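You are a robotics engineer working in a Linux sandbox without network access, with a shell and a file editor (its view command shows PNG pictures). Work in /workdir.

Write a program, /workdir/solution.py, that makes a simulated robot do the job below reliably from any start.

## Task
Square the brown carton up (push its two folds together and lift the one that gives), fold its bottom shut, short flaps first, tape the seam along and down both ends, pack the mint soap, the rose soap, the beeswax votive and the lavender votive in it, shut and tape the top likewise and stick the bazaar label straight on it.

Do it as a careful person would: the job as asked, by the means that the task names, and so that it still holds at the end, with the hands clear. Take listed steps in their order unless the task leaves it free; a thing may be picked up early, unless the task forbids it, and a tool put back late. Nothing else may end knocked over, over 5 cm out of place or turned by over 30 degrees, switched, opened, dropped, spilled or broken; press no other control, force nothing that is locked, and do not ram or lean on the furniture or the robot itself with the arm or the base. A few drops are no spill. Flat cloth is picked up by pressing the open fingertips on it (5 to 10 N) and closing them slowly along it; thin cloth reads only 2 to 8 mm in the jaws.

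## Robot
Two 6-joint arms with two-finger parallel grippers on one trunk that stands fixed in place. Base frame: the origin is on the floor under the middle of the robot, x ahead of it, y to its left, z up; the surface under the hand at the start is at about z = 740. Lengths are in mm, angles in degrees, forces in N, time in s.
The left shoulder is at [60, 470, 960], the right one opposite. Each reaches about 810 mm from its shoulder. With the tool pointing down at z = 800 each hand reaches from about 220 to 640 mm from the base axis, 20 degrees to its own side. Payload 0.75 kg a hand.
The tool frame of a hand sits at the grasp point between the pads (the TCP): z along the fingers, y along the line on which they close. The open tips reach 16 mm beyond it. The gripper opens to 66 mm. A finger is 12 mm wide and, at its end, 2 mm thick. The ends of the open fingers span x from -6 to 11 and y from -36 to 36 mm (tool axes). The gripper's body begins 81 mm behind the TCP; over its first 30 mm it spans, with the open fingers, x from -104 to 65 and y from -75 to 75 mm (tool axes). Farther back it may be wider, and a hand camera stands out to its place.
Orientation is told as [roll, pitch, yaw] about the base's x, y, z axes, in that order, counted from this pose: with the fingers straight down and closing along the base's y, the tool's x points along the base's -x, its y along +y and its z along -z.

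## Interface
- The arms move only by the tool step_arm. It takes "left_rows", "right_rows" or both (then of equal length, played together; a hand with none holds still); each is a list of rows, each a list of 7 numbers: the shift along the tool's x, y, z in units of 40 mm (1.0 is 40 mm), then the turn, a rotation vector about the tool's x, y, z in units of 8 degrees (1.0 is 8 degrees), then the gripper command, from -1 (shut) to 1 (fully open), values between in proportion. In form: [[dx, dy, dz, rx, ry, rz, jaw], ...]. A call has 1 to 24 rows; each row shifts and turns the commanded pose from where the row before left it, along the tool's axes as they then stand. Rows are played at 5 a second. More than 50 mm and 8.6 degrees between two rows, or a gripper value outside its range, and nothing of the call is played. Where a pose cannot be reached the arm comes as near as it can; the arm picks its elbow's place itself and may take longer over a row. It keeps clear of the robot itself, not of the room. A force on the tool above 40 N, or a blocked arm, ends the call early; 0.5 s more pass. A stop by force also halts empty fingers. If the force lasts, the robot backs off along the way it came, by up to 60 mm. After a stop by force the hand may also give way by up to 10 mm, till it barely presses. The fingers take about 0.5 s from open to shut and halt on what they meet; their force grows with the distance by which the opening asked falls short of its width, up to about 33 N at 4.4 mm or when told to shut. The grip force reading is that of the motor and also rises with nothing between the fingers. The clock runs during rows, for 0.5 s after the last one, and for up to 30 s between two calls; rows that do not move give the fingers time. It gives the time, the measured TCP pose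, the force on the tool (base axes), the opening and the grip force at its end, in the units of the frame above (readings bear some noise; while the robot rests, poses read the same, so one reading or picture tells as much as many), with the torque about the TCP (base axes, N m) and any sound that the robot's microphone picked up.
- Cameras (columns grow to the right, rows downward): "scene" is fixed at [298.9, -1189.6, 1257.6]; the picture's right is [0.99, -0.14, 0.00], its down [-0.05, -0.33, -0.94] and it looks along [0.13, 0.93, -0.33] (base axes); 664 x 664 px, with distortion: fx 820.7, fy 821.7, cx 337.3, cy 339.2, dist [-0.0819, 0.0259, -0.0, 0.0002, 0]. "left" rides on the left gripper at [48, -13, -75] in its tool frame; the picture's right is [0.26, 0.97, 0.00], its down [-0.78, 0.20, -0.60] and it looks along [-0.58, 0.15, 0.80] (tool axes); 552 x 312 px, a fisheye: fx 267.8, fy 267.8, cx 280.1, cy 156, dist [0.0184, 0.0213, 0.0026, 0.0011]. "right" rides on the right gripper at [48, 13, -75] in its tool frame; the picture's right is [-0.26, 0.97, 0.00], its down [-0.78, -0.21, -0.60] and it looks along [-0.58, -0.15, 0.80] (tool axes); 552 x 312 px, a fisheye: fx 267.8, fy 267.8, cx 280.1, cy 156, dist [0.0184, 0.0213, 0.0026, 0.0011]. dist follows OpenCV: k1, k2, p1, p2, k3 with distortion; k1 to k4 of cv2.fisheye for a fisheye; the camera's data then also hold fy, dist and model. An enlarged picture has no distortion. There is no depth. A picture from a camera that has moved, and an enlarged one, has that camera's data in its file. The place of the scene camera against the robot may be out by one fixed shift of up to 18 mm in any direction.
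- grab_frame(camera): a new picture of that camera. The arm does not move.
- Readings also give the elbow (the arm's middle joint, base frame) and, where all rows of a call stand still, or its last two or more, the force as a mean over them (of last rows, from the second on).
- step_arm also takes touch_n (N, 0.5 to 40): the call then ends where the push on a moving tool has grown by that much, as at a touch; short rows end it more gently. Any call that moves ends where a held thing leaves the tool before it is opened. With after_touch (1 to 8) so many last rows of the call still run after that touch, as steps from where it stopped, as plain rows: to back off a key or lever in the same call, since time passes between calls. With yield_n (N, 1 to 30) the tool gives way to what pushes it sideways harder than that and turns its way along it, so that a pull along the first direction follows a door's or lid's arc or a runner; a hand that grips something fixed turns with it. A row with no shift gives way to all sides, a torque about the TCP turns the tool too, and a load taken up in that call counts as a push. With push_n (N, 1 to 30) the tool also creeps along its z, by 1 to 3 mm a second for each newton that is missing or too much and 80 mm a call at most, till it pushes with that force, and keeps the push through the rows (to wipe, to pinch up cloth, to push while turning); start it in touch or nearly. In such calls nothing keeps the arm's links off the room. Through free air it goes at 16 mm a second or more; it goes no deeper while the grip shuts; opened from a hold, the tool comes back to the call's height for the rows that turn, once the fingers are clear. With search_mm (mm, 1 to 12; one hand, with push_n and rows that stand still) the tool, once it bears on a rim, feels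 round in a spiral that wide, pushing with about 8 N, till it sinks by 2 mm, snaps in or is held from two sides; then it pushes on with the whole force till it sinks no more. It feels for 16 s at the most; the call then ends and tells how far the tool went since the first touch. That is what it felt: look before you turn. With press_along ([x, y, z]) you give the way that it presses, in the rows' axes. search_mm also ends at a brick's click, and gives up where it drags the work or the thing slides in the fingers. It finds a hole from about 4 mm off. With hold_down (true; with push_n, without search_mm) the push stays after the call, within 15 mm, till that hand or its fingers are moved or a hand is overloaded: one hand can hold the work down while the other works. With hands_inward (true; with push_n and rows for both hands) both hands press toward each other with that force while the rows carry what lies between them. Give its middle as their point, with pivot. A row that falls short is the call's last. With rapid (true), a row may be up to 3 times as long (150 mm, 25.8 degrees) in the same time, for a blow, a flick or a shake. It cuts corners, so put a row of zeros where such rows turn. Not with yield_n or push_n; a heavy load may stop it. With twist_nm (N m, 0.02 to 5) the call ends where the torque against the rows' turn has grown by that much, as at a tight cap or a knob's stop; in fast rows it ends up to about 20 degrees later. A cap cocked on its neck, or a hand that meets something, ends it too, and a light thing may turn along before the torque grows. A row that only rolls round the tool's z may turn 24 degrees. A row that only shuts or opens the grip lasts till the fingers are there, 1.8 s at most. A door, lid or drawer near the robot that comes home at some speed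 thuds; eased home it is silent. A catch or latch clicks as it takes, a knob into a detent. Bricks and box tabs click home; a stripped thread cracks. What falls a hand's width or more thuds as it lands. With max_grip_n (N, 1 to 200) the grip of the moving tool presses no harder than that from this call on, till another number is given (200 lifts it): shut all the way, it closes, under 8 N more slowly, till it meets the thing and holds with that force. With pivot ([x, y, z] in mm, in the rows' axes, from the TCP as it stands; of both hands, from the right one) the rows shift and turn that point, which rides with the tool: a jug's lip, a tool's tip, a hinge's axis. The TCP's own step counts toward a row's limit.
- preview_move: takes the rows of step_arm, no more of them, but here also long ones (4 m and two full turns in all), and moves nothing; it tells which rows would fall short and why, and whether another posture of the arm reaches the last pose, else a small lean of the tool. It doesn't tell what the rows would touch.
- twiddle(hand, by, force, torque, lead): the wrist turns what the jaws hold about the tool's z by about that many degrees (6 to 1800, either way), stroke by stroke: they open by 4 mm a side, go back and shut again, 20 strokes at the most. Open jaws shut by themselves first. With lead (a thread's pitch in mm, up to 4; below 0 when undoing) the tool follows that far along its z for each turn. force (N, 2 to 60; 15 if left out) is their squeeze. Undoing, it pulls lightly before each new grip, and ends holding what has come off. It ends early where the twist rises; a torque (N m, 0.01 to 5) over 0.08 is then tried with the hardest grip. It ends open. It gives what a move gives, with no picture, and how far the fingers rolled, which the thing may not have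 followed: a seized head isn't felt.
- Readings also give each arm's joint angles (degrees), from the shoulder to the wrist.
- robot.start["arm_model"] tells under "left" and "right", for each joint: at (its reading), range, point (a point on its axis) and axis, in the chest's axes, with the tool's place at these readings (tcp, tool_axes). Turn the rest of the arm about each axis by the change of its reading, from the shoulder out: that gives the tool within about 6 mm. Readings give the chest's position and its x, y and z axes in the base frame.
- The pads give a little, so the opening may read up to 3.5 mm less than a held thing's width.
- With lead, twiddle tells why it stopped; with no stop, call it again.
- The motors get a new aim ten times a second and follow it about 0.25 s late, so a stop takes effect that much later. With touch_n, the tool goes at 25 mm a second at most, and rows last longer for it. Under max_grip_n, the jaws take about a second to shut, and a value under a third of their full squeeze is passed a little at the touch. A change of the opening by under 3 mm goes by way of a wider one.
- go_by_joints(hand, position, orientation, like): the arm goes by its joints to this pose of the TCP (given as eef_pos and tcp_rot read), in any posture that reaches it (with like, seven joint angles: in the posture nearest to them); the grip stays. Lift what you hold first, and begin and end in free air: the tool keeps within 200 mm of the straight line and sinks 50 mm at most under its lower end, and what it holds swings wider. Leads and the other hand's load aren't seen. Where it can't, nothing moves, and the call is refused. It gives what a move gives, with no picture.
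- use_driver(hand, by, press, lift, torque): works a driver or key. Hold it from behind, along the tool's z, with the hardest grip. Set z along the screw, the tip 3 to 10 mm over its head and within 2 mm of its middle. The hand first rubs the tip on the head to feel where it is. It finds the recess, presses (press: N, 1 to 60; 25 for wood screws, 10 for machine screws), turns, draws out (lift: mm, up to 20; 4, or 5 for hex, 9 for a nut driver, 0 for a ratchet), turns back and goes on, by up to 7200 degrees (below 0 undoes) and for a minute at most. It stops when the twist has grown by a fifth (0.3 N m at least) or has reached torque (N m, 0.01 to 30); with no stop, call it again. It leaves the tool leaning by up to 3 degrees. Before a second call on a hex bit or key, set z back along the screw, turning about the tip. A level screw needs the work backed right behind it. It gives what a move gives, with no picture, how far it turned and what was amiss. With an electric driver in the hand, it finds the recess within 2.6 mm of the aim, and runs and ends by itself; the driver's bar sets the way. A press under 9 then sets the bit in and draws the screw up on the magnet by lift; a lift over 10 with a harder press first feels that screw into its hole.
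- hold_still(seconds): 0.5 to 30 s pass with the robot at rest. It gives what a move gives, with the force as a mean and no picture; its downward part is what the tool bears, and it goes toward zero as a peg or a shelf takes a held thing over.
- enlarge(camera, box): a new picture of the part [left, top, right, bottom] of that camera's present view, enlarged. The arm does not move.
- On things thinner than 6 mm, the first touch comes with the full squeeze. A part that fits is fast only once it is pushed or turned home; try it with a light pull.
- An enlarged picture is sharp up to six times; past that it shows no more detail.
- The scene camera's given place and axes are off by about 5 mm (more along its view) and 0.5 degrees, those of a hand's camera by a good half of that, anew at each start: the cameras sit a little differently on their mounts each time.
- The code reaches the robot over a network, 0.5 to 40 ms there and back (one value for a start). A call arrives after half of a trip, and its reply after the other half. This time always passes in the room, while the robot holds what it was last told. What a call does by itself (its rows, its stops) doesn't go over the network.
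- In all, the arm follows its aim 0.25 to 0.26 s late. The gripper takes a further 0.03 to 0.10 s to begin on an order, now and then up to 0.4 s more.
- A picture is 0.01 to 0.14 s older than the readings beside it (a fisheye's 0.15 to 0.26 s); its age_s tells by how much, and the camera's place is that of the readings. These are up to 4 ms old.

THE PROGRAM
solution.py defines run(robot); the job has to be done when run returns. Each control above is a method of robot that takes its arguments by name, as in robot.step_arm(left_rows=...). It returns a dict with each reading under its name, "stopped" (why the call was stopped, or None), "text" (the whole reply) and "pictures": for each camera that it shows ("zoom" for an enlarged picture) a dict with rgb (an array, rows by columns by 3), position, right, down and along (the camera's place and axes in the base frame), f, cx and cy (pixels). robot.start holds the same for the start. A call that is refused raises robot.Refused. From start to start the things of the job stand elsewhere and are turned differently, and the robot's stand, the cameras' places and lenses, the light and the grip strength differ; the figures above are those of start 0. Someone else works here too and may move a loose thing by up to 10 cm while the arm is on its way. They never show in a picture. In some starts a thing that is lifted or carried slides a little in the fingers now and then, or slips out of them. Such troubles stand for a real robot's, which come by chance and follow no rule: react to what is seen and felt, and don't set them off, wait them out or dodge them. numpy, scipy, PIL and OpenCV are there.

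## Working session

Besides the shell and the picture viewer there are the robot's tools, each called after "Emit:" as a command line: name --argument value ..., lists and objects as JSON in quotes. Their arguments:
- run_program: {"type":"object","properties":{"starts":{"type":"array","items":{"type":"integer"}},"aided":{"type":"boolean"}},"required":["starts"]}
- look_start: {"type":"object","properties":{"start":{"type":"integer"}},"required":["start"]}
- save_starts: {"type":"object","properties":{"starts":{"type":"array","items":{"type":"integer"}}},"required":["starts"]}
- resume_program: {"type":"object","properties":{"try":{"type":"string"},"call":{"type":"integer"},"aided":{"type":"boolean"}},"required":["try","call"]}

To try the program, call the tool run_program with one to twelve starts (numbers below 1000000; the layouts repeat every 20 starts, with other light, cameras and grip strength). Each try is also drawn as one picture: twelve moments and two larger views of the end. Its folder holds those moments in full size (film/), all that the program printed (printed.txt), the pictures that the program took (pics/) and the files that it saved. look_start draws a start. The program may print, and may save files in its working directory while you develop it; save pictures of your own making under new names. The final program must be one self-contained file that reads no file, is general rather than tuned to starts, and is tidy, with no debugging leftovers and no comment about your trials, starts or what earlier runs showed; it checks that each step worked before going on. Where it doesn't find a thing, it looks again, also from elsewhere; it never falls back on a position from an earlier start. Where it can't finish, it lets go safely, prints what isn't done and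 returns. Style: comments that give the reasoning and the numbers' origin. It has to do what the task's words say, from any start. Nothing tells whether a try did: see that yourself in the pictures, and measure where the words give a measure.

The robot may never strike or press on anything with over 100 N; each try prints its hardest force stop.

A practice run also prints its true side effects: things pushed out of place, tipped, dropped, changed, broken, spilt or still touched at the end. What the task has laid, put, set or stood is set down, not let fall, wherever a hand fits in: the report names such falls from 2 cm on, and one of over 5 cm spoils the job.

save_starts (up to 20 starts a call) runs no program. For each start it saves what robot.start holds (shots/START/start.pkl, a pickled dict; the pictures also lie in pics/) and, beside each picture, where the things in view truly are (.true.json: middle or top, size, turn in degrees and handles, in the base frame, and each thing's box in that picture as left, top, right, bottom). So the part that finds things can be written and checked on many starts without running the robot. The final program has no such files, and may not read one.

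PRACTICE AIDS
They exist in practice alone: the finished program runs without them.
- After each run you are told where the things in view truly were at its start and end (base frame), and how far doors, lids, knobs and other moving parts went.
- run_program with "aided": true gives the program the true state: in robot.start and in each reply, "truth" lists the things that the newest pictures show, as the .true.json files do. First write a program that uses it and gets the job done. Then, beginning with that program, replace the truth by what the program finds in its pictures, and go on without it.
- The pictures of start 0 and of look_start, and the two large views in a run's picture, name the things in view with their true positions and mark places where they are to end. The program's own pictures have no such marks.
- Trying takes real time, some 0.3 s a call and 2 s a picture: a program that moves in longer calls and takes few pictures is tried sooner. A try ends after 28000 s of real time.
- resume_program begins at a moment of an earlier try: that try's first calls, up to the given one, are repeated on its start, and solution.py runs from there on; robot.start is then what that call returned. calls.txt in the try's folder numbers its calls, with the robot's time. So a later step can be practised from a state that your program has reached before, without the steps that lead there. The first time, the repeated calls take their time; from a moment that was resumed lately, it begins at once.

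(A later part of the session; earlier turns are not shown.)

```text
truly, at the start (base frame, mm): brown carton middle [393.0, -150.0, 742.0], turned -86.0 degrees; mint soap middle [375.0, 32.0, 753.0], turned 33.0 degrees; brown carton inside top [348.0, -153.0, 818.0], turned -86.0 degrees; rose soap middle [478.0, 136.0, 753.0], turned -128.0 degrees; beeswax votive middle [554.0, 19.0, 758.0], turned -124.0 degrees; lavender votive middle [617.0, -90.0, 758.0], turned 57.0 degrees; bazaar label middle [586.0, 134.0, 815.0], turned -86.0 degrees; brown carton back bottom flap middle [315.0, -306.0, 751.0], turned to 0.0 degrees (shut 90.0, open 0.0); brown carton back wall middle [403.0, -300.0, 751.0], turned to 178.0 degrees (shut 90.0, open 0.0); brown carton front bottom flap middle [304.0, -156.0, 742.0], turned to 0.0 degrees (shut 90.0, open 0.0); brown carton left bottom flap middle [306.0, -121.0, 748.0], turned to 0.0 degrees (shut 90.0, open 0.0); brown carton left wall middle [390.0, -115.0, 748.0], turned to 2.0 degrees (shut 90.0, open 0.0); brown carton back top flap middle [492.0, -293.0, 751.0], turned to 0.0 degrees (shut 90.0, open 0.0); brown carton front top flap middle [481.0, -144.0, 742.0], turned to 0.0 degrees (shut 90.0, open 0.0); brown carton left top flap middle [475.0, -109.0, 748.0], turned to 0.0 degrees (shut 90.0, open 0.0)
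truly, at the end (base frame, mm): brown carton middle [454.0, -155.0, 792.0], turned -49.0 degrees; bazaar label middle [418.0, -190.0, 845.0], turned -138.0 degrees; brown carton back top flap middle [371.0, -236.0, 843.0], turned to 90.1 degrees (shut 90.0, open 0.0); brown carton right top flap middle [446.0, -264.0, 839.0], turned to 90.0 degrees (shut 90.0, open 0.0); brown carton back wall middle [343.0, -261.0, 792.0], turned to 92.6 degrees (shut 90.0, open 0.0); brown carton right wall middle [472.0, -292.0, 792.0], turned to 87.4 degrees (shut 90.0, open 0.0); brown carton front top flap middle [425.0, -180.0, 843.0], turned to 90.3 degrees (shut 90.0, open 0.0); brown carton left top flap middle [351.0, -152.0, 839.0], turned to 90.0 degrees (shut 90.0, open 0.0); brown carton left wall middle [324.0, -124.0, 792.0], turned to 87.4 degrees (shut 90.0, open 0.0); red tape gun middle [576.0, -530.0, 769.0], turned 3.0 degrees; label feeder middle [612.0, 136.0, 777.0], turned -86.0 degrees
truly, parts that move: brown carton back bottom flap turns from 90 (shut) to 0 (open) degrees: 0 at the start, -12.5 to 90.4 on the way, 90 at the end; brown carton back wall turns from 90 (shut) to 0 (open) degrees: 178 at the start, 62.9 to 178 on the way, 92.6 at the end; brown carton front bottom flap turns from 90 (shut) to 0 (open) degrees: 0 at the start, -1.3 to 90.4 on the way, 90 at the end; brown carton left bottom flap turns from 90 (shut) to 0 (open) degrees: 0 at the start, 0 to 164.7 on the way, 89.7 at the end; brown carton left wall turns from 90 (shut) to 0 (open) degrees: 2 at the start, 2 to 117.1 on the way, 87.4 at the end; brown carton back top flap turns from 90 (shut) to 0 (open) degrees: 0 at the start, -47.6 to 90.4 on the way, 90.1 at the end; brown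 carton front top flap turns from 90 (shut) to 0 (open) degrees: 0 at the start, -45.7 to 90.3 on the way, 90.3 at the end; brown carton left top flap turns from 90 (shut) to 0 (open) degrees: 0 at the start, 0 to 167.5 on the way, 90 at the end
The carton is packed, taped and labelled.

start 139: the program ran to its end; ended at 1937 s after 1038 calls; force stops 0; side effects: none; picture: runs/102_start139/film.png
truly, at the start (base frame, mm): brown carton middle [520.0, -223.0, 742.0], turned -105.0 degrees; mint soap middle [351.0, -91.0, 753.0], turned 123.0 degrees; brown carton inside top [477.0, -212.0, 818.0], turned -105.0 degrees; rose soap middle [468.0, 143.0, 753.0], turned -95.0 degrees; beeswax votive middle [357.0, 82.0, 758.0], turned 157.0 degrees; lavender votive middle [434.0, 29.0, 758.0], turned 81.0 degrees; bazaar label middle [641.0, 73.0, 815.0], turned -92.0 degrees; brown carton front bottom flap middle [434.0, -200.0, 742.0], turned to 0.0 degrees (shut 90.0, open 0.0); brown carton left bottom flap middle [447.0, -167.0, 748.0], turned to 0.0 degrees (shut 90.0, open 0.0); brown carton back bottom flap middle [395.0, -345.0, 751.0], turned to 0.0 degrees (shut 90.0, open 0.0); brown carton right bottom flap middle [390.0, -380.0, 744.0], turned to -0.0 degrees (shut 90.0, open 0.0); brown carton left wall middle [529.0, -189.0, 748.0], turned to 2.0 degrees (shut 90.0, open 0.0); brown carton back wall middle [481.0, -368.0, 751.0], turned to 178.0 degrees (shut 90.0, open 0.0); brown carton left top flap middle [611.0, -211.0, 748.0], turned to 0.0 degrees (shut 90.0, open 0.0); brown carton front top flap middle [606.0, -246.0, 742.0], turned to 0.0 degrees (shut 90.0, open 0.0); brown carton back top flap middle [567.0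, -391.0, 751.0], turned to 0.0 degrees (shut 90.0, open 0.0)
truly, at the end (base frame, mm): brown carton middle [457.0, -137.0, 792.0], turned -46.0 degrees; bazaar label middle [422.0, -170.0, 845.0], turned -136.0 degrees; brown carton back top flap middle [379.0, -222.0, 843.0], turned to 90.1 degrees (shut 90.0, open 0.0); brown carton right top flap middle [455.0, -247.0, 839.0], turned to 90.0 degrees (shut 90.0, open 0.0); brown carton back wall middle [352.0, -249.0, 792.0], turned to 92.6 degrees (shut 90.0, open 0.0); brown carton right wall middle [483.0, -273.0, 792.0], turned to 87.4 degrees (shut 90.0, open 0.0); brown carton front top flap middle [430.0, -164.0, 843.0], turned to 90.3 degrees (shut 90.0, open 0.0); brown carton left top flap middle [354.0, -139.0, 839.0], turned to 90.0 degrees (shut 90.0, open 0.0); brown carton left wall middle [326.0, -113.0, 792.0], turned to 87.4 degrees (shut 90.0, open 0.0); red tape gun middle [582.0, -593.0, 769.0], turned 12.0 degrees; brown carton front bottom flap middle [430.0, -164.0, 742.0], turned to 90.0 degrees (shut 90.0, open 0.0)
truly, parts that move: brown carton front bottom flap turns from 90 (shut) to 0 (open) degrees: 0 at the start, -1.5 to 90.4 on the way, 90 at the end; brown carton left bottom flap turns from 90 (shut) to 0 (open) degrees: 0 at the start, 0 to 172 on the way, 89.7 at the end; brown carton back bottom flap turns from 90 (shut) to 0 (open) degrees: 0 at the start, -2.3 to 90.4 on the way, 90 at the end; brown carton right bottom flap turns from 90 (shut) to 0 (open) degrees: -0 at the start, -0.1 to 169 on the way, 89.7 at the end; brown carton left wall turns from 90 (shut) to 0 (open) degrees: 2 at the start, 2 to 117 on the way, 87.4 at the end; brown carton back wall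 turns from 90 (shut) to 0 (open) degrees: 178 at the start, 63 to 178 on the way, 92.6 at the end; brown carton left top flap turns from 90 (shut) to 0 (open) degrees: 0 at the start, -0.1 to 168.8 on the way, 90 at the end; brown carton front top flap turns from 90 (shut) to 0 (open) degrees: 0 at the start, -66.5 to 90.3 on the way, 90.3 at the end
The carton is packed, taped and labelled.

start 140: the program ran to its end; ended at 2164 s after 1143 calls; force stops 0; side effects: none; picture: runs/102_start140/film.png
truly, at the start (base frame, mm): brown carton middle [473.0, -105.0, 742.0], turned -97.0 degrees; mint soap middle [352.0, 87.0, 753.0], turned 80.0 degrees; brown carton inside top [429.0, -99.0, 818.0], turned -97.0 degrees; rose soap middle [454.0, 107.0, 753.0], turned 168.0 degrees; beeswax votive middle [385.0, 200.0, 758.0], turned 64.0 degrees; lavender votive middle [567.0, 69.0, 758.0], turned 111.0 degrees; bazaar label middle [561.0, 187.0, 815.0], turned -75.0 degrees; label feeder middle [586.0, 194.0, 777.0], turned -75.0 degrees; brown carton left bottom flap middle [393.0, -59.0, 748.0], turned to 0.0 degrees (shut 90.0, open 0.0); brown carton front bottom flap middle [385.0, -93.0, 742.0], turned to 0.0 degrees (shut 90.0, open 0.0); brown carton back bottom flap middle [366.0, -242.0, 751.0], turned to 0.0 degrees (shut 90.0, open 0.0); brown carton left wall middle [477.0, -70.0, 748.0], turned to 2.0 degrees (shut 90.0, open 0.0); brown carton right bottom flap middle [365.0, -277.0, 744.0], turned to -0.0 degrees (shut 90.0, open 0.0); brown carton back wall middle [454.0, -253.0, 751.0], turned to 178.0 degrees (shut 90.0, open 0.0); brown carton left top flap middle [562.0, -81.0, 748.0], turned to 0.0 degrees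 (shut 90.0, open 0.0); brown carton right wall middle [449.0, -288.0, 744.0], turned to 2.0 degrees (shut 90.0, open 0.0)
truly, at the end (base frame, mm): brown carton middle [450.0, -157.0, 792.0], turned -46.0 degrees; bazaar label middle [416.0, -190.0, 845.0], turned -136.0 degrees; brown carton back top flap middle [371.0, -241.0, 843.0], turned to 90.1 degrees (shut 90.0, open 0.0); brown carton right top flap middle [448.0, -266.0, 839.0], turned to 90.6 degrees (shut 90.0, open 0.0); brown carton back wall middle [344.0, -268.0, 792.0], turned to 92.2 degrees (shut 90.0, open 0.0); brown carton right wall middle [475.0, -293.0, 792.0], turned to 87.8 degrees (shut 90.0, open 0.0); brown carton front top flap middle [423.0, -183.0, 843.0], turned to 90.3 degrees (shut 90.0, open 0.0); brown carton left top flap middle [347.0, -158.0, 839.0], turned to 90.0 degrees (shut 90.0, open 0.0); red tape gun middle [525.0, -468.0, 769.0], turned 21.0 degrees; brown carton left wall middle [319.0, -132.0, 792.0], turned to 87.8 degrees (shut 90.0, open 0.0); label feeder middle [586.0, 194.0, 777.0], turned -75.0 degrees
truly, parts that move: brown carton left bottom flap turns from 90 (shut) to 0 (open) degrees: 0 at the start, 0 to 169 on the way, 89.7 at the end; brown carton front bottom flap turns from 90 (shut) to 0 (open) degrees: 0 at the start, -1.5 to 90.3 on the way, 90 at the end; brown carton back bottom flap turns from 90 (shut) to 0 (open) degrees: 0 at the start, -2.8 to 90.3 on the way, 90 at the end; brown carton left wall turns from 90 (shut) to 0 (open) degrees: 2 at the start, 2 to 118.1 on the way, 87.8 at the end; brown carton right bottom flap turns from 90 (shut) to 0 (open) degrees: -0 at the start, -0 to 158.6 on the way, 89.7 at the end; brown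 carton back wall turns from 90 (shut) to 0 (open) degrees: 178 at the start, 61.9 to 178 on the way, 92.2 at the end; brown carton left top flap turns from 90 (shut) to 0 (open) degrees: 0 at the start, 0 to 165.9 on the way, 90 at the end; brown carton right wall turns from 90 (shut) to 0 (open) degrees: 2 at the start, 2 to 118.1 on the way, 87.8 at the end
The carton is packed, taped and labelled.

start 141: the program ran to its end; ended at 1864 s after 1008 calls; force stops 1, the hardest at 49 N; side effects: none; picture: runs/102_start141/film.png
truly, at the start (base frame, mm): brown carton middle [381.0, -147.0, 742.0], turned -97.0 degrees; mint soap middle [339.0, 46.0, 753.0], turned 58.0 degrees; brown carton inside top [337.0, -141.0, 818.0], turned -97.0 degrees; rose soap middle [600.0, -125.0, 753.0], turned 38.0 degrees; beeswax votive middle [461.0, 15.0, 758.0], turned 168.0 degrees; lavender votive middle [427.0, 91.0, 758.0], turned 20.0 degrees; bazaar label middle [571.0, 117.0, 815.0], turned -86.0 degrees; brown carton back wall middle [363.0, -296.0, 751.0], turned to 178.0 degrees (shut 90.0, open 0.0); brown carton back bottom flap middle [274.0, -285.0, 751.0], turned to 0.0 degrees (shut 90.0, open 0.0); brown carton back top flap middle [451.0, -307.0, 751.0], turned to 0.0 degrees (shut 90.0, open 0.0); brown carton left wall middle [385.0, -112.0, 748.0], turned to 2.0 degrees (shut 90.0, open 0.0); brown carton front bottom flap middle [293.0, -136.0, 742.0], turned to 0.0 degrees (shut 90.0, open 0.0); brown carton left bottom flap middle [301.0, -102.0, 748.0], turned to 0.0 degrees (shut 90.0, open 0.0); brown carton front top flap middle [469.0, -158.0, 742.0], turned to 0.0 degrees (shut 90.0, open 0.0); brown carton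 left top flap middle [470.0, -122.0, 748.0], turned to 0.0 degrees (shut 90.0, open 0.0); label feeder middle [597.0, 119.0, 777.0], turned -86.0 degrees
truly, at the end (base frame, mm): brown carton middle [451.0, -142.0, 792.0], turned -45.0 degrees; bazaar label middle [421.0, -178.0, 845.0], turned -135.0 degrees; brown carton back top flap middle [374.0, -228.0, 843.0], turned to 90.1 degrees (shut 90.0, open 0.0); brown carton right top flap middle [450.0, -251.0, 839.0], turned to 90.1 degrees (shut 90.0, open 0.0); brown carton back wall middle [347.0, -255.0, 792.0], turned to 92.6 degrees (shut 90.0, open 0.0); red tape gun middle [476.0, -499.0, 769.0], turned 14.0 degrees; brown carton right wall middle [478.0, -277.0, 792.0], turned to 87.4 degrees (shut 90.0, open 0.0); brown carton front top flap middle [424.0, -169.0, 843.0], turned to 90.3 degrees (shut 90.0, open 0.0); brown carton left top flap middle [348.0, -145.0, 839.0], turned to 90.5 degrees (shut 90.0, open 0.0); brown carton left wall middle [320.0, -120.0, 792.0], turned to 87.4 degrees (shut 90.0, open 0.0); brown carton front bottom flap middle [424.0, -169.0, 742.0], turned to 90.0 degrees (shut 90.0, open 0.0); label feeder middle [597.0, 119.0, 777.0], turned -86.0 degrees
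truly, parts that move: brown carton back wall turns from 90 (shut) to 0 (open) degrees: 178 at the start, 64.7 to 178 on the way, 92.6 at the end; brown carton back bottom flap turns from 90 (shut) to 0 (open) degrees: 0 at the start, -13.9 to 90.4 on the way, 90 at the end; brown carton back top flap turns from 90 (shut) to 0 (open) degrees: 0 at the start, -51.9 to 90.4 on the way, 90.1 at the end; brown carton left wall turns from 90 (shut) to 0 (open) degrees: 2 at the start, 2 to 115.3 on the way, 87.4 at the end; brown carton front bottom flap turns from 90 (shut) to 0 (open) degrees: 0 at the start, -1.5 to 90.4 on the way, 90 at the end; brown carton left bottom flap turns from 90 (shut) to 0 (open) degrees: 0 at the start, 0 to 163.6 on the way, 89.7 at the end; brown carton front top flap turns from 90 (shut) to 0 (open) degrees: 0 at the start, -58.5 to 90.3 on the way, 90.3 at the end; brown carton left top flap turns from 90 (shut) to 0 (open) degrees: 0 at the start, -0.1 to 172 on the way, 90.5 at the end
The carton is packed, taped and labelled.

start 142: the program ran to its end; ended at 1768 s after 968 calls; force stops 0; side effects: none; picture: runs/102_start142/film.png
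truly, at the start (base frame, mm): brown carton middle [487.0, -140.0, 742.0], turned -109.0 degrees; mint soap middle [350.0, 62.0, 753.0], turned 69.0 degrees; brown carton inside top [445.0, -126.0, 818.0], turned -109.0 degrees; rose soap middle [384.0, 198.0, 753.0], turned 153.0 degrees; beeswax votive middle [492.0, 93.0, 758.0], turned -67.0 degrees; lavender votive middle [605.0, 75.0, 758.0], turned 20.0 degrees; bazaar label middle [592.0, 201.0, 815.0], turned -86.0 degrees; brown carton front bottom flap middle [403.0, -112.0, 742.0], turned to 0.0 degrees (shut 90.0, open 0.0); brown carton left bottom flap middle [418.0, -80.0, 748.0], turned to 0.0 degrees (shut 90.0, open 0.0); brown carton back bottom flap middle [355.0, -254.0, 751.0], turned to 0.0 degrees (shut 90.0, open 0.0); brown carton left wall middle [498.0, -107.0, 748.0], turned to 2.0 degrees (shut 90.0, open 0.0); brown carton right bottom flap middle [347.0, -288.0, 744.0], turned to -0.0 degrees (shut 90.0, open 0.0); brown carton back wall middle [439.0, -282.0, 751.0], turned to 178.0 degrees (shut 90.0, open 0.0); brown carton left top flap middle [579.0, -134.0, 748.0], turned to 0.0 degrees (shut 90.0, open 0.0); brown carton front top flap middle [571.0, -169.0, 742.0], turned to 0.0 degrees (shut 90.0, open 0.0); label feeder middle [618.0, 203.0, 777.0], turned -86.0 degrees
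truly, at the end (base frame, mm): brown carton middle [466.0, -146.0, 792.0], turned -50.0 degrees; bazaar label middle [426.0, -176.0, 845.0], turned -140.0 degrees; brown carton back top flap middle [381.0, -225.0, 843.0], turned to 90.1 degrees (shut 90.0, open 0.0); brown carton right top flap middle [455.0, -256.0, 839.0], turned to 90.0 degrees (shut 90.0, open 0.0); brown carton back wall middle [352.0, -250.0, 792.0], turned to 92.6 degrees (shut 90.0, open 0.0); brown carton right wall middle [481.0, -284.0, 792.0], turned to 87.4 degrees (shut 90.0, open 0.0); brown carton front top flap middle [436.0, -171.0, 843.0], turned to 90.3 degrees (shut 90.0, open 0.0); brown carton left top flap middle [363.0, -141.0, 839.0], turned to 90.5 degrees (shut 90.0, open 0.0); brown carton left wall middle [337.0, -113.0, 792.0], turned to 87.4 degrees (shut 90.0, open 0.0); label feeder middle [618.0, 203.0, 777.0], turned -86.0 degrees; red tape gun middle [613.0, -492.0, 769.0], turned 4.0 degrees; brown carton front bottom flap middle [436.0, -171.0, 742.0], turned to 90.0 degrees (shut 90.0, open 0.0)
truly, parts that move: brown carton front bottom flap turns from 90 (shut) to 0 (open) degrees: 0 at the start, -1.5 to 90.3 on the way, 90 at the end; brown carton left bottom flap turns from 90 (shut) to 0 (open) degrees: 0 at the start, 0 to 167.7 on the way, 89.7 at the end; brown carton back bottom flap turns from 90 (shut) to 0 (open) degrees: 0 at the start, -2 to 90.3 on the way, 90 at the end; brown carton left wall turns from 90 (shut) to 0 (open) degrees: 2 at the start, 2 to 119.4 on the way, 87.4 at the end; brown carton right bottom flap turns from 90 (shut) to 0 (open) degrees: -0 at the start, -0.1 to 167.7 on the way, 89.7 at the end; brown carton back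 wall turns from 90 (shut) to 0 (open) degrees: 178 at the start, 60.6 to 178 on the way, 92.6 at the end; brown carton left top flap turns from 90 (shut) to 0 (open) degrees: 0 at the start, 0 to 168.6 on the way, 90.5 at the end; brown carton front top flap turns from 90 (shut) to 0 (open) degrees: 0 at the start, -38.8 to 90.3 on the way, 90.3 at the end
The carton is packed, taped and labelled.

start 143: the program ran to its end; ended at 1912 s after 1040 calls; force stops 0; side effects: none; picture: runs/102_start143/film.png
truly, at the start (base frame, mm): brown carton middle [448.0, -230.0, 742.0], turned -56.0 degrees; mint soap middle [624.0, -140.0, 753.0], turned -44.0 degrees; brown carton inside top [411.0, -255.0, 818.0], turned -56.0 degrees; rose soap middle [412.0, 90.0, 753.0], turned 178.0 degrees; beeswax votive middle [340.0, 112.0, 758.0], turned -119.0 degrees; lavender votive middle [480.0, -2.0, 758.0], turned 153.0 degrees; bazaar label middle [629.0, 44.0, 815.0], turned -83.0 degrees; brown carton left bottom flap middle [358.0, -249.0, 748.0], turned to 0.0 degrees (shut 90.0, open 0.0); brown carton left wall middle [428.0, -201.0, 748.0], turned to 2.0 degrees (shut 90.0, open 0.0); brown carton front bottom flap middle [374.0, -280.0, 742.0], turned to 0.0 degrees (shut 90.0, open 0.0); brown carton left top flap middle [498.0, -154.0, 748.0], turned to 0.0 degrees (shut 90.0, open 0.0); brown carton front top flap middle [521.0, -180.0, 742.0], turned to 0.0 degrees (shut 90.0, open 0.0); brown carton back bottom flap middle [459.0, -404.0, 751.0], turned to 0.0 degrees (shut 90.0, open 0.0); brown carton back wall middle [532.0, -354.0, 751.0], turned to 178.0 degrees (shut 90.0, open 0.0); label feeder middle [655.0, 48.0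, 777.0], turned -83.0 degrees; brown carton right bottom flap middle [482.0, -431.0, 744.0], turned to -0.0 degrees (shut 90.0, open 0.0)
truly, at the end (base frame, mm): brown carton middle [453.0, -138.0, 792.0], turned -48.0 degrees; bazaar label middle [420.0, -171.0, 845.0], turned -137.0 degrees; brown carton back top flap middle [372.0, -221.0, 843.0], turned to 90.2 degrees (shut 90.0, open 0.0); brown carton right top flap middle [447.0, -248.0, 839.0], turned to 90.0 degrees (shut 90.0, open 0.0); brown carton back wall middle [344.0, -246.0, 792.0], turned to 92.5 degrees (shut 90.0, open 0.0); brown carton right wall middle [474.0, -275.0, 792.0], turned to 87.5 degrees (shut 90.0, open 0.0); brown carton front top flap middle [425.0, -164.0, 843.0], turned to 90.3 degrees (shut 90.0, open 0.0); brown carton left top flap middle [350.0, -137.0, 839.0], turned to 90.0 degrees (shut 90.0, open 0.0); brown carton back bottom flap middle [372.0, -221.0, 742.0], turned to 90.0 degrees (shut 90.0, open 0.0); brown carton left wall middle [323.0, -110.0, 792.0], turned to 87.5 degrees (shut 90.0, open 0.0); red tape gun middle [599.0, -583.0, 769.0], turned 12.0 degrees
truly, parts that move: brown carton left bottom flap turns from 90 (shut) to 0 (open) degrees: 0 at the start, 0 to 167.8 on the way, 89.7 at the end; brown carton left wall turns from 90 (shut) to 0 (open) degrees: 2 at the start, 2 to 117.5 on the way, 87.5 at the end; brown carton front bottom flap turns from 90 (shut) to 0 (open) degrees: 0 at the start, -1.6 to 90.4 on the way, 90 at the end; brown carton left top flap turns from 90 (shut) to 0 (open) degrees: 0 at the start, -0.1 to 164.9 on the way, 90 at the end; brown carton front top flap turns from 90 (shut) to 0 (open) degrees: 0 at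 the start, -36.7 to 90.4 on the way, 90.3 at the end; brown carton back bottom flap turns from 90 (shut) to 0 (open) degrees: 0 at the start, -2.7 to 90.4 on the way, 90 at the end; brown carton back wall turns from 90 (shut) to 0 (open) degrees: 178 at the start, 62.5 to 178 on the way, 92.5 at the end; brown carton right bottom flap turns from 90 (shut) to 0 (open) degrees: -0 at the start, -0 to 165.9 on the way, 89.7 at the end
The carton is packed, taped and labelled.
```

```bash
cd /workdir; cat fin_102/*.py | cmp - solution.py && echo same; wc solution.py; ls runs | grep '^102'; ls runs/102_start141 runs/102_start141/film; cat runs/102_start133/printed.txt; wc -l fin/*.py
```

```text
same
  2598  18521 138504 solution.py
102_start132
102_start133
102_start134
102_start135
102_start136
102_start137
102_start138
102_start139
102_start140
102_start141
102_start142
102_start143
runs/102_start141:
calls.txt
film
film.png
pics
printed.txt
solution.py

runs/102_start141/film:
00_0s.png
01_60s.png
02_112s.png
03_178s.png
04_284s.png
05_439s.png
06_610s.png
07_841s.png
08_1047s.png
09_1294s.png
10_1515s.png
11_1864s.png
Stopped, because no way is found to move the lavender votive. Not done: pack the lavender votive; fold the top's short flaps; shut and tape the top; lay the label on; press the label down; tidy up.
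   161 fin/01kin.py
    98 fin/02room.py
   290 fin/03see.py
   305 fin/04arm.py
   189 fin/05things.py
   216 fin/06find.py
   244 fin/07goods.py
   275 fin/08open.py
   225 fin/09flaps.py
   284 fin/10tape.py
    93 fin/11pack.py
   129 fin/12label.py
    89 fin/13job.py
  2598 total
```

View /workdir/runs/102_start141/film.png

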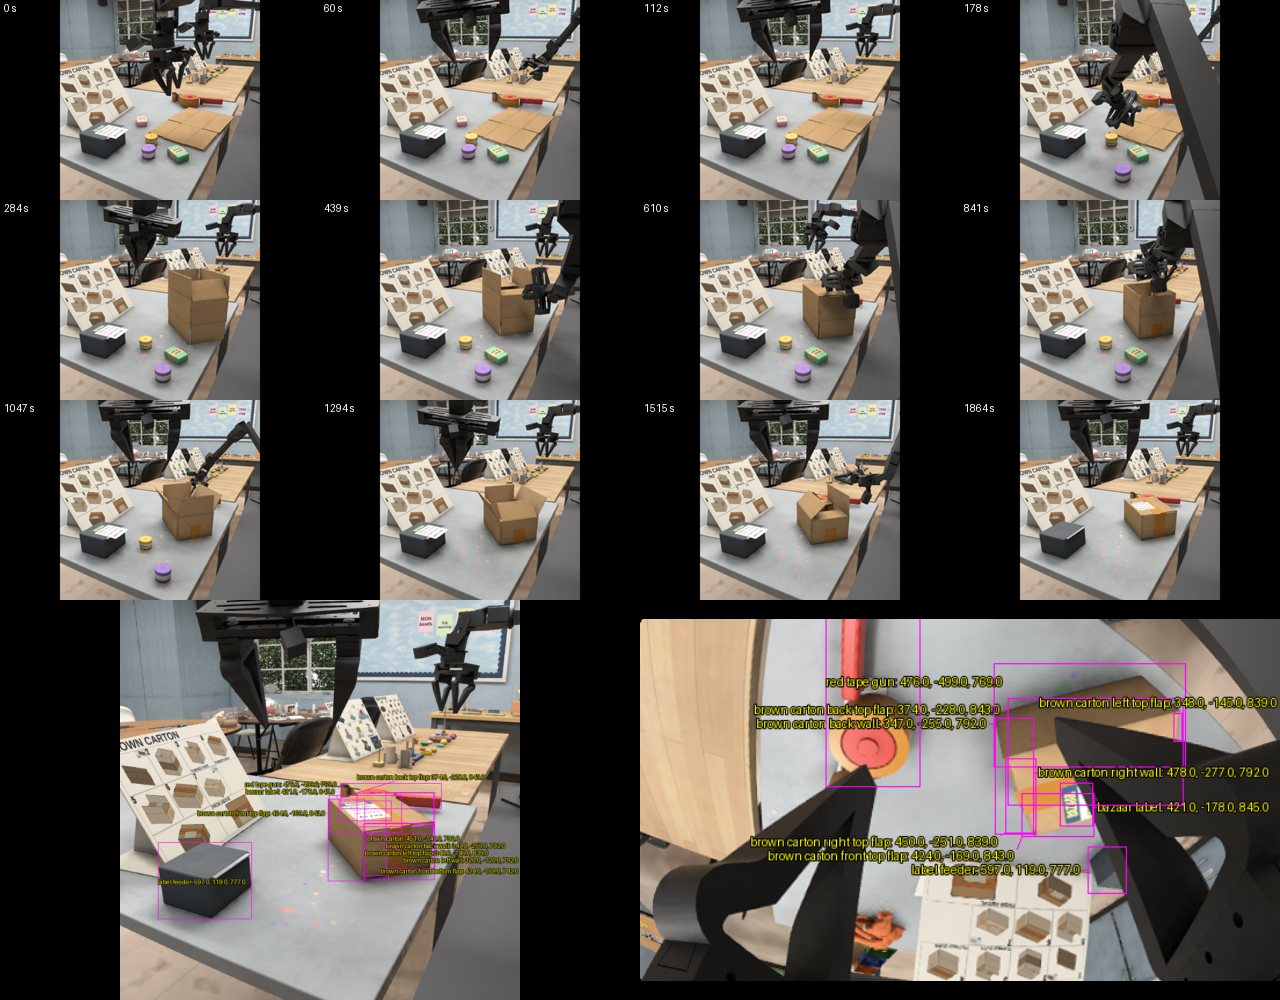

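```bash
cd /workdir; python3 - <<'E'
import glob,cv2,numpy as np
ims=[]
for s in range(132,144):
    f=sorted(glob.glob(f'runs/102_start{s}/film/*.png'))[-1]
    im=cv2.imread(f); print(im.shape,f)
    im=cv2.resize(im,(480,480),interpolation=cv2.INTER_AREA)
    cv2.putText(im,str(s),(5,25),0,0.9,(0,0,255),2); ims.append(im)
cv2.imwrite('/tmp/end102.png',np.vstack([np.hstack(ims[i:i+4]) for i in (0,4,8)]))
E
cat fin/07goods.py
```

```text
(400, 640, 3) runs/102_start132/film/11_1748s.png
(400, 640, 3) runs/102_start133/film/11_1280s.png
(400, 640, 3) runs/102_start134/film/11_1828s.png
(400, 640, 3) runs/102_start135/film/11_1901s.png
(400, 640, 3) runs/102_start136/film/11_1881s.png
(400, 640, 3) runs/102_start137/film/11_1861s.png
(400, 640, 3) runs/102_start138/film/11_2167s.png
(400, 640, 3) runs/102_start139/film/11_1937s.png
(400, 640, 3) runs/102_start140/film/11_2164s.png
(400, 640, 3) runs/102_start141/film/11_1864s.png
(400, 640, 3) runs/102_start142/film/11_1768s.png
(400, 640, 3) runs/102_start143/film/11_1912s.png


# ---------------------------------------------------------------- moving the goods

SEAM = 133.0      # the seam's azimuth at which the right wrist gets the gun over both ends of the carton
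PACKING_LEANS = 26, 30      # steeper, the hand does not reach the carton's floor; flatter, it meets the rim
HANDOVER = vec(335, 65, TABLE_Z)      # beside the carton, where both hands reach well
SCATTER = (0, -8, 7), (8, 0, -7), (0, 8, -7), (-8, 0, 7)      # how far off in x, y and yaw a good may land
# The hand's lean forward and sideways, its azimuth against the thing's yaw, and how far past the middle it grips.
Grip = namedtuple("Grip", "lean side turn beyond")
ALL_LEANS = range(0, 65, 8)


def holding(name, place, grip, rise=0.0):
    """The tool's pose as it grips a good at a place: across a soap's width, or round a votive's upper half."""
    between = turn(Z, place[2] + grip.turn) @ turn(X, grip.side)      # the plane midway between the pads
    middle = level(place, TABLE_Z + (13 if is_soap(name) else 18) + rise)
    return Row(middle + between @ vec(grip.beyond, 0, 11.5), between @ aim(0, grip.lean))


def backed(row, back, up, jaw=None):
    """A pose behind and over a grip, from which neither pad sweeps across the thing."""
    return Row(row.p - row.R[:, 2] * back + unit(Z - row.R[:, 1] * row.R[2, 1]) * up, row.R, jaw)


def squared(name, grip):
    """How a good comes to sit in a grip: held aslant, it turns square to the pads."""
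    return grip._replace(side=0, turn=90 * np.sign(grip.turn) if is_soap(name) else grip.turn)


def footprint(boxes):
    """Points round the edges of boxes, seen from above."""
    ring = np.array([a + (b - a) * t for a, b in zip(SQUARE, np.roll(SQUARE, -1, 0)) for t in np.arange(0, 1, 0.1)])
    return np.vstack([box.p + (np.clip(ring / norm(ring)[:, None] if box.round else ring, -1, 1) * box.half[:2]) @ box.R.T[:2]
                      for box in boxes])


def apart(points, boxes):
    """The least level distance from each of the points to the upright boxes."""
    return np.min([box_gaps(box._replace(half=box.half + Z * 1000), points) for box in boxes], 0)


class Mover(Finder):
    """Picks the goods up and sets them down."""

    def __init__(self, robot):
        super().__init__(robot)
        self.held = None      # the good in the fingers, with its hand and its grip
        self.last_gripped = None

    def either_hand(self, options, jaw, name):
        """The best plan by which a free hand gets at that thing without meeting another, or None."""
        plans = [self.choose(hand, options, jaw, (name,)) for hand, arm in self.arms.items() if not arm.busy]
        return max((plan for plan in plans if plan and plan.gap > 0), key=lambda plan: plan.worth, default=None)

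    def push_over(self, name, place):
        """A fingertip pushes a thing that stands on its edge till it falls back on its base."""
        box, options = self.room[name][0], []
        for sense, az, lean in product((1, -1)[:1 + is_soap(name)], range(0, 360, 30), (10, 30, 50)):
            out, R = heading(place[2]) * sense, aim(az, lean)
            rim = box.p + Z * (half_height(box) - 9) + out * box.half[2]
            if R[:, 2] @ out < 0.1:      # else the finger's flank would meet the top
                marks = (20, 50), (20, 0), (-2 * box.half[2] - 8, 0), (-2 * box.half[2], 60)
                options.append(([tip_row(rim + out * far + Z * up, R, SHUT) for far, up in marks], -10 * R[:, 2] @ out))
        plan = self.either_hand(options, SHUT, name)
        way = self.begin(plan, f"push the {name} over")
        self.move(plan.hand, *way[1:], speed=40)

    def set_upright(self, name, place):
        """A votive on its side only slides when pushed, so it is gripped and stood on end. Tells whether a hand got at it."""
        options = {}
        for end, lean, az in product((0, 180), (50, 58, -30, -38), (0, -12, 12)):
            T, grip = turn(Z, place[2] + end) @ turn(Y, 90), Grip(lean, 0, az + 180 * (lean < 0), 4 * np.sign(lean))
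            p, R = holding(name, NIL, grip)[:2]
            row = Row(level(place, TABLE_Z + 24) + T @ (p - Z * (TABLE_Z + 20)), T @ R)
            options[end, grip] = [backed(row, 35, 40, OPEN), row, Row(row.p + Z * 70, row.R)], -abs(az) / 4
        plan = self.either_hand(options.values(), OPEN, name)
        if plan:
            _, row, lifted = self.begin(plan, f"grip the {name}")
            self.move(plan.hand, row)
            self.move(plan.hand, Row(jaw=SHUT), STAY, STAY, max_grip_n=20)
            self.forget(name)
            self.held = name, plan.hand, next(grip for (_, grip), (way, _) in options.items() if way is plan.way)
            self.arms[plan.hand].load = np.array([[0, 0, 5, 34]])
            self.move(plan.hand, lifted)
            self.put_aside()
        return bool(plan)

    def recover(self, name):
        """Finds a thing that may have slipped from the fingers, and makes it lie as it did."""
        for _ in range(5):
            kind, place = self.see_fallen(name)
            c = self.carton
            if name in GOODS and c and c.stands and np.all(np.abs((level(place, 0) - c.p) @ c.R)[:2] < (LONG / 2, WIDE / 2)):
                return self.note(name, np.r_[place, FLOOR])
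            self.note(name, place)
            if kind is KINDS[name]:
                return None
            self.room[name] = at_place(kind.solid, place)
            self.park(*SIDE)
            if not ("votive" in name and self.set_upright(name, place)):
                self.push_over(name, place)
        raise Trouble(f"the {name} stays on its edge")

    def grip_plan(self, hand, name, leans, place=None, jaw=OPEN, sides=(0,), skews=(0,), shifts=(0,), least=3):
        """(plan, grip) for taking a good with that hand, or (None, None) if the hand has less room than least."""
        options, turns = {}, product((90, -90), skews, shifts)
        if not is_soap(name):      # a votive is gripped from any side, and short of its middle only as a last resort
            turns = product(range(-180, 180, 15), (0,), (0, -8) if least < -4 else (0,))
        for lean, side, (az, skew, shift) in product(leans, sides, turns):
            grip = Grip(lean, side, az + skew, shift)
            row = holding(name, self.places[name] if place is None else place, grip)
            # Leaning sideways, the upper finger barely gets past the top edge: of a soap at 20, of a votive at 30.
            merit = -abs(lean - 26) / 6 - side ** 2 / (25 if is_soap(name) else 90) - abs(skew) / 4 - abs(shift) / 8
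            if norm(row.p - row.R[:, 2] * HAND - shoulder(hand)) < UPPER + FORE and merit > -20:
                options[grip] = [backed(row, 35, 40, jaw), row, Row(row.p + Z * 60, row.R)], merit
        plan = self.choose(hand, options.values(), jaw, (name,), 12)
        if plan is None or plan.gap < least or plan.worth < min(-25, 6 * least):
            return None, None
        return plan, next(grip for grip, (way, _) in options.items() if way is plan.way)

    def grip_plans(self, name, least=-4):
        """The hands' ways to take a good, best first: plain ones, and then those that get by other things or reach far."""
        narrow = dict(leans=ALL_LEANS, jaw=59, shifts=(0, -16, 16), least=least)
        slanted = dict(leans=ALL_LEANS, sides=range(-30, 31, 10), skews=range(-24, 25, 12), shifts=(0, -10), least=least)
        for kinds in ([dict(leans=(15, 28, 40))], [narrow, slanted]):
            found = [pair for hand, kind in product(SIDE, kinds) if (pair := self.grip_plan(hand, name, **kind))[0]]
            yield from sorted(found, key=lambda pair: -pair[0].worth)

    def take(self, name, plan, grip):
        """Grips a good and lifts it. Tells whether it is held; if not, its place is known anew."""
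        hand, arm, was = plan.hand, self.arms[plan.hand], self.places[name]
        self.park(*set(SIDE) - {hand})
        above = self.begin(plan, f"grip the {name}")[0]
        if self.find(name, [self.look(hand)]) > 15:
            return False
        if norm(arm.p - above.p) > 1:      # it was not to be seen from there
            self.park(*set(SIDE) - {hand})
            self.begin(plan, f"grip the {name}")
        row = holding(name, self.places[name] if is_soap(name) else level(self.places[name], was[2]), grip)
        self.move(hand, backed(row, 20, 18), speed=80)
        if grip.side:      # the open jaws have only 4 mm to spare
            self.settle(hand)
        if not self.move(hand, row, speed=80, may_stop=True):
            self.last_gripped = name
            self.move(hand, Row(jaw=SHUT), STAY, STAY, max_grip_n=20)      # soap and wax are soft
            arm.load = np.array([[*(row.R.T @ (level(self.places[name], TABLE_Z + 15) - row.p)), 42 if is_soap(name) else 31]])
            # The goods are 46 and 48 across: less as the pads give, more if held aslant.
            if 40 < arm.opening < 58 and not self.move(hand, Row(row.p + Z * 60), speed=100, may_stop=True):
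                self.forget(name)
                self.held = name, hand, grip
                return True
        self.release(hand, OPEN)
        self.move(hand, Row(above.p))
        self.recover(name)
        return False

    def release(self, hand, jaw):
        self.move(hand, Row(jaw=min(jaw, OPEN)), STAY, STAY, max_grip_n=200)      # a limited grip would stay slow
        self.arms[hand].load, self.held = NO_LOAD, None

    def put(self, name, plan):
        """Sets the held good down at the end of the plan's way and draws the hand back along it."""
        *over, down = self.begin(plan, f"set the {name} down")
        self.move(plan.hand, *over[1:], Row(down.p + Z * 8), speed=80)
        self.feel(plan.hand, -Z, 24, lag=2)
        self.release(plan.hand, self.arms[plan.hand].opening + 11)
        self.move(plan.hand, *over[::-1], speed=90)

    def put_aside(self):
        """Sets the held good on a free spot; one that has slipped out is noted as being below the hand."""
        name, hand, grip = self.held
        arm = self.arms[hand]
        place = level(arm.at, 0)
        if arm.opening > 40:
            plan, place = self.setting_plan(hand, name, squared(name, grip), [block(self.spot, SEAM, (LONG, WIDE, 1))], False)
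            self.put(name, plan)
        else:
            self.release(hand, OPEN)
        self.note(name, place)

    def free_spots(self, hand, name, kept_free):
        """Places on the table in that hand's reach, best first: those with room, near where the hands pass things."""
        spots = (CELLS + Z * TABLE_Z)[::4, ::4].reshape(-1, 3)
        things = [box for other, boxes in self.room.items() for box in boxes if other not in ("table", name)]
        things += at_place([block((-150, -17, TABLE_Z), 0, (200, 120, 1))], self.places["tape gun"])      # the hand's room
        room = np.minimum(apart(spots, things) - 45, apart(spots, kept_free) - 30)
        good = ((room > 0) & (norm((spots - shoulder(hand))[:, :2]) < 630)
                & (spots[:, 0] > self.edges[0] + 42) & (spots[:, 1] < self.edges[1] - 42))
        return spots[good][np.argsort((norm(spots - HANDOVER) / 6 - np.minimum(room, 30))[good])]

    def setting_plan(self, hand, name, grip, kept_free, for_packing):
        """(plan, place) for setting a good down outside those boxes, or (None, None)."""
        for spot in self.free_spots(hand, name, kept_free)[:60]:
            options = []
            for az in range(-180, 180, 15):
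                place = vec(*spot[:2], az - grip.turn)
                askew = abs(wrap(az - 60, 180)) * is_soap(name)      # from the way the right hand points there
                if apart(footprint(at_place(GOODS[name].solid, place)), kept_free).min() > 3:
                    options.append(([holding(name, place, grip, 60), holding(name, place, grip)], -askew / 4, place))
            plan = self.choose(hand, [option[:2] for option in options], 58, (name,), 10, bare=True)
            if plan and plan.gap > 4:
                place = next(place for way, _, place in options if way is plan.way)
                if not for_packing or all(self.grip_plan("right", name, PACKING_LEANS, place + off)[0] for off in SCATTER):
                    return plan, place
        return None, None

    def moving_plans(self, name, kept_free, for_packing, least):
        for plan, grip in self.grip_plans(name, least):
            setting, place = self.setting_plan(plan.hand, name, squared(name, grip), kept_free, for_packing)
            if setting:
                return plan, grip, setting, place
        return None

    def relocate(self, name, kept_free, for_packing=False, least=-4):
        """Sets a good down outside those boxes, and if so asked where the right hand can take it for packing."""
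        for _ in range(4):
            plans = self.moving_plans(name, kept_free, for_packing, least)
            if plans is None:
                return False
            plan, grip, setting, place = plans
            if self.take(name, plan, grip):
                self.put(name, setting)
                self.note(name, place)
                self.find(name, [self.look(plan.hand)])
                return True
        raise Trouble(f"the {name} could not be taken")

    def clear_away(self, name, kept_free, for_packing=False):
        """Relocates a good; where the hands find no room for that, its neighbours go first."""
        others = [other for other in GOODS if other != name and len(self.places[other]) == 3]
        others.sort(key=lambda other: norm((self.places[other] - self.places[name])[:2]))
        # In the end, the hand may come as close to things as the slack in the balls round it allows.
        while not self.relocate(name, kept_free, for_packing, -4 if others else -9):
            if not others:
                raise Trouble(f"no way is found to move the {name}")
            wanted = [block(self.places[name], 0, (150, 150, 1), True)] + [block(HANDOVER, 0, (110, 110, 1), True)] * for_packing
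            self.relocate(others.pop(0), kept_free + wanted)

    def in_the_way(self, boxes, plans=()):
        """The goods that stand in those boxes or would be brushed by a hand that follows one of the plans."""
        gaps = [self.room.gaps(plan.hand, plan.qs, self.arms[plan.hand].balls(SHUT)) for plan in plans]
        return [name for name in GOODS if name in self.places
                and (apart(footprint(self.room[name]), boxes).min() < 0 or any(each[name].min() < 3 for each in gaps))]
```

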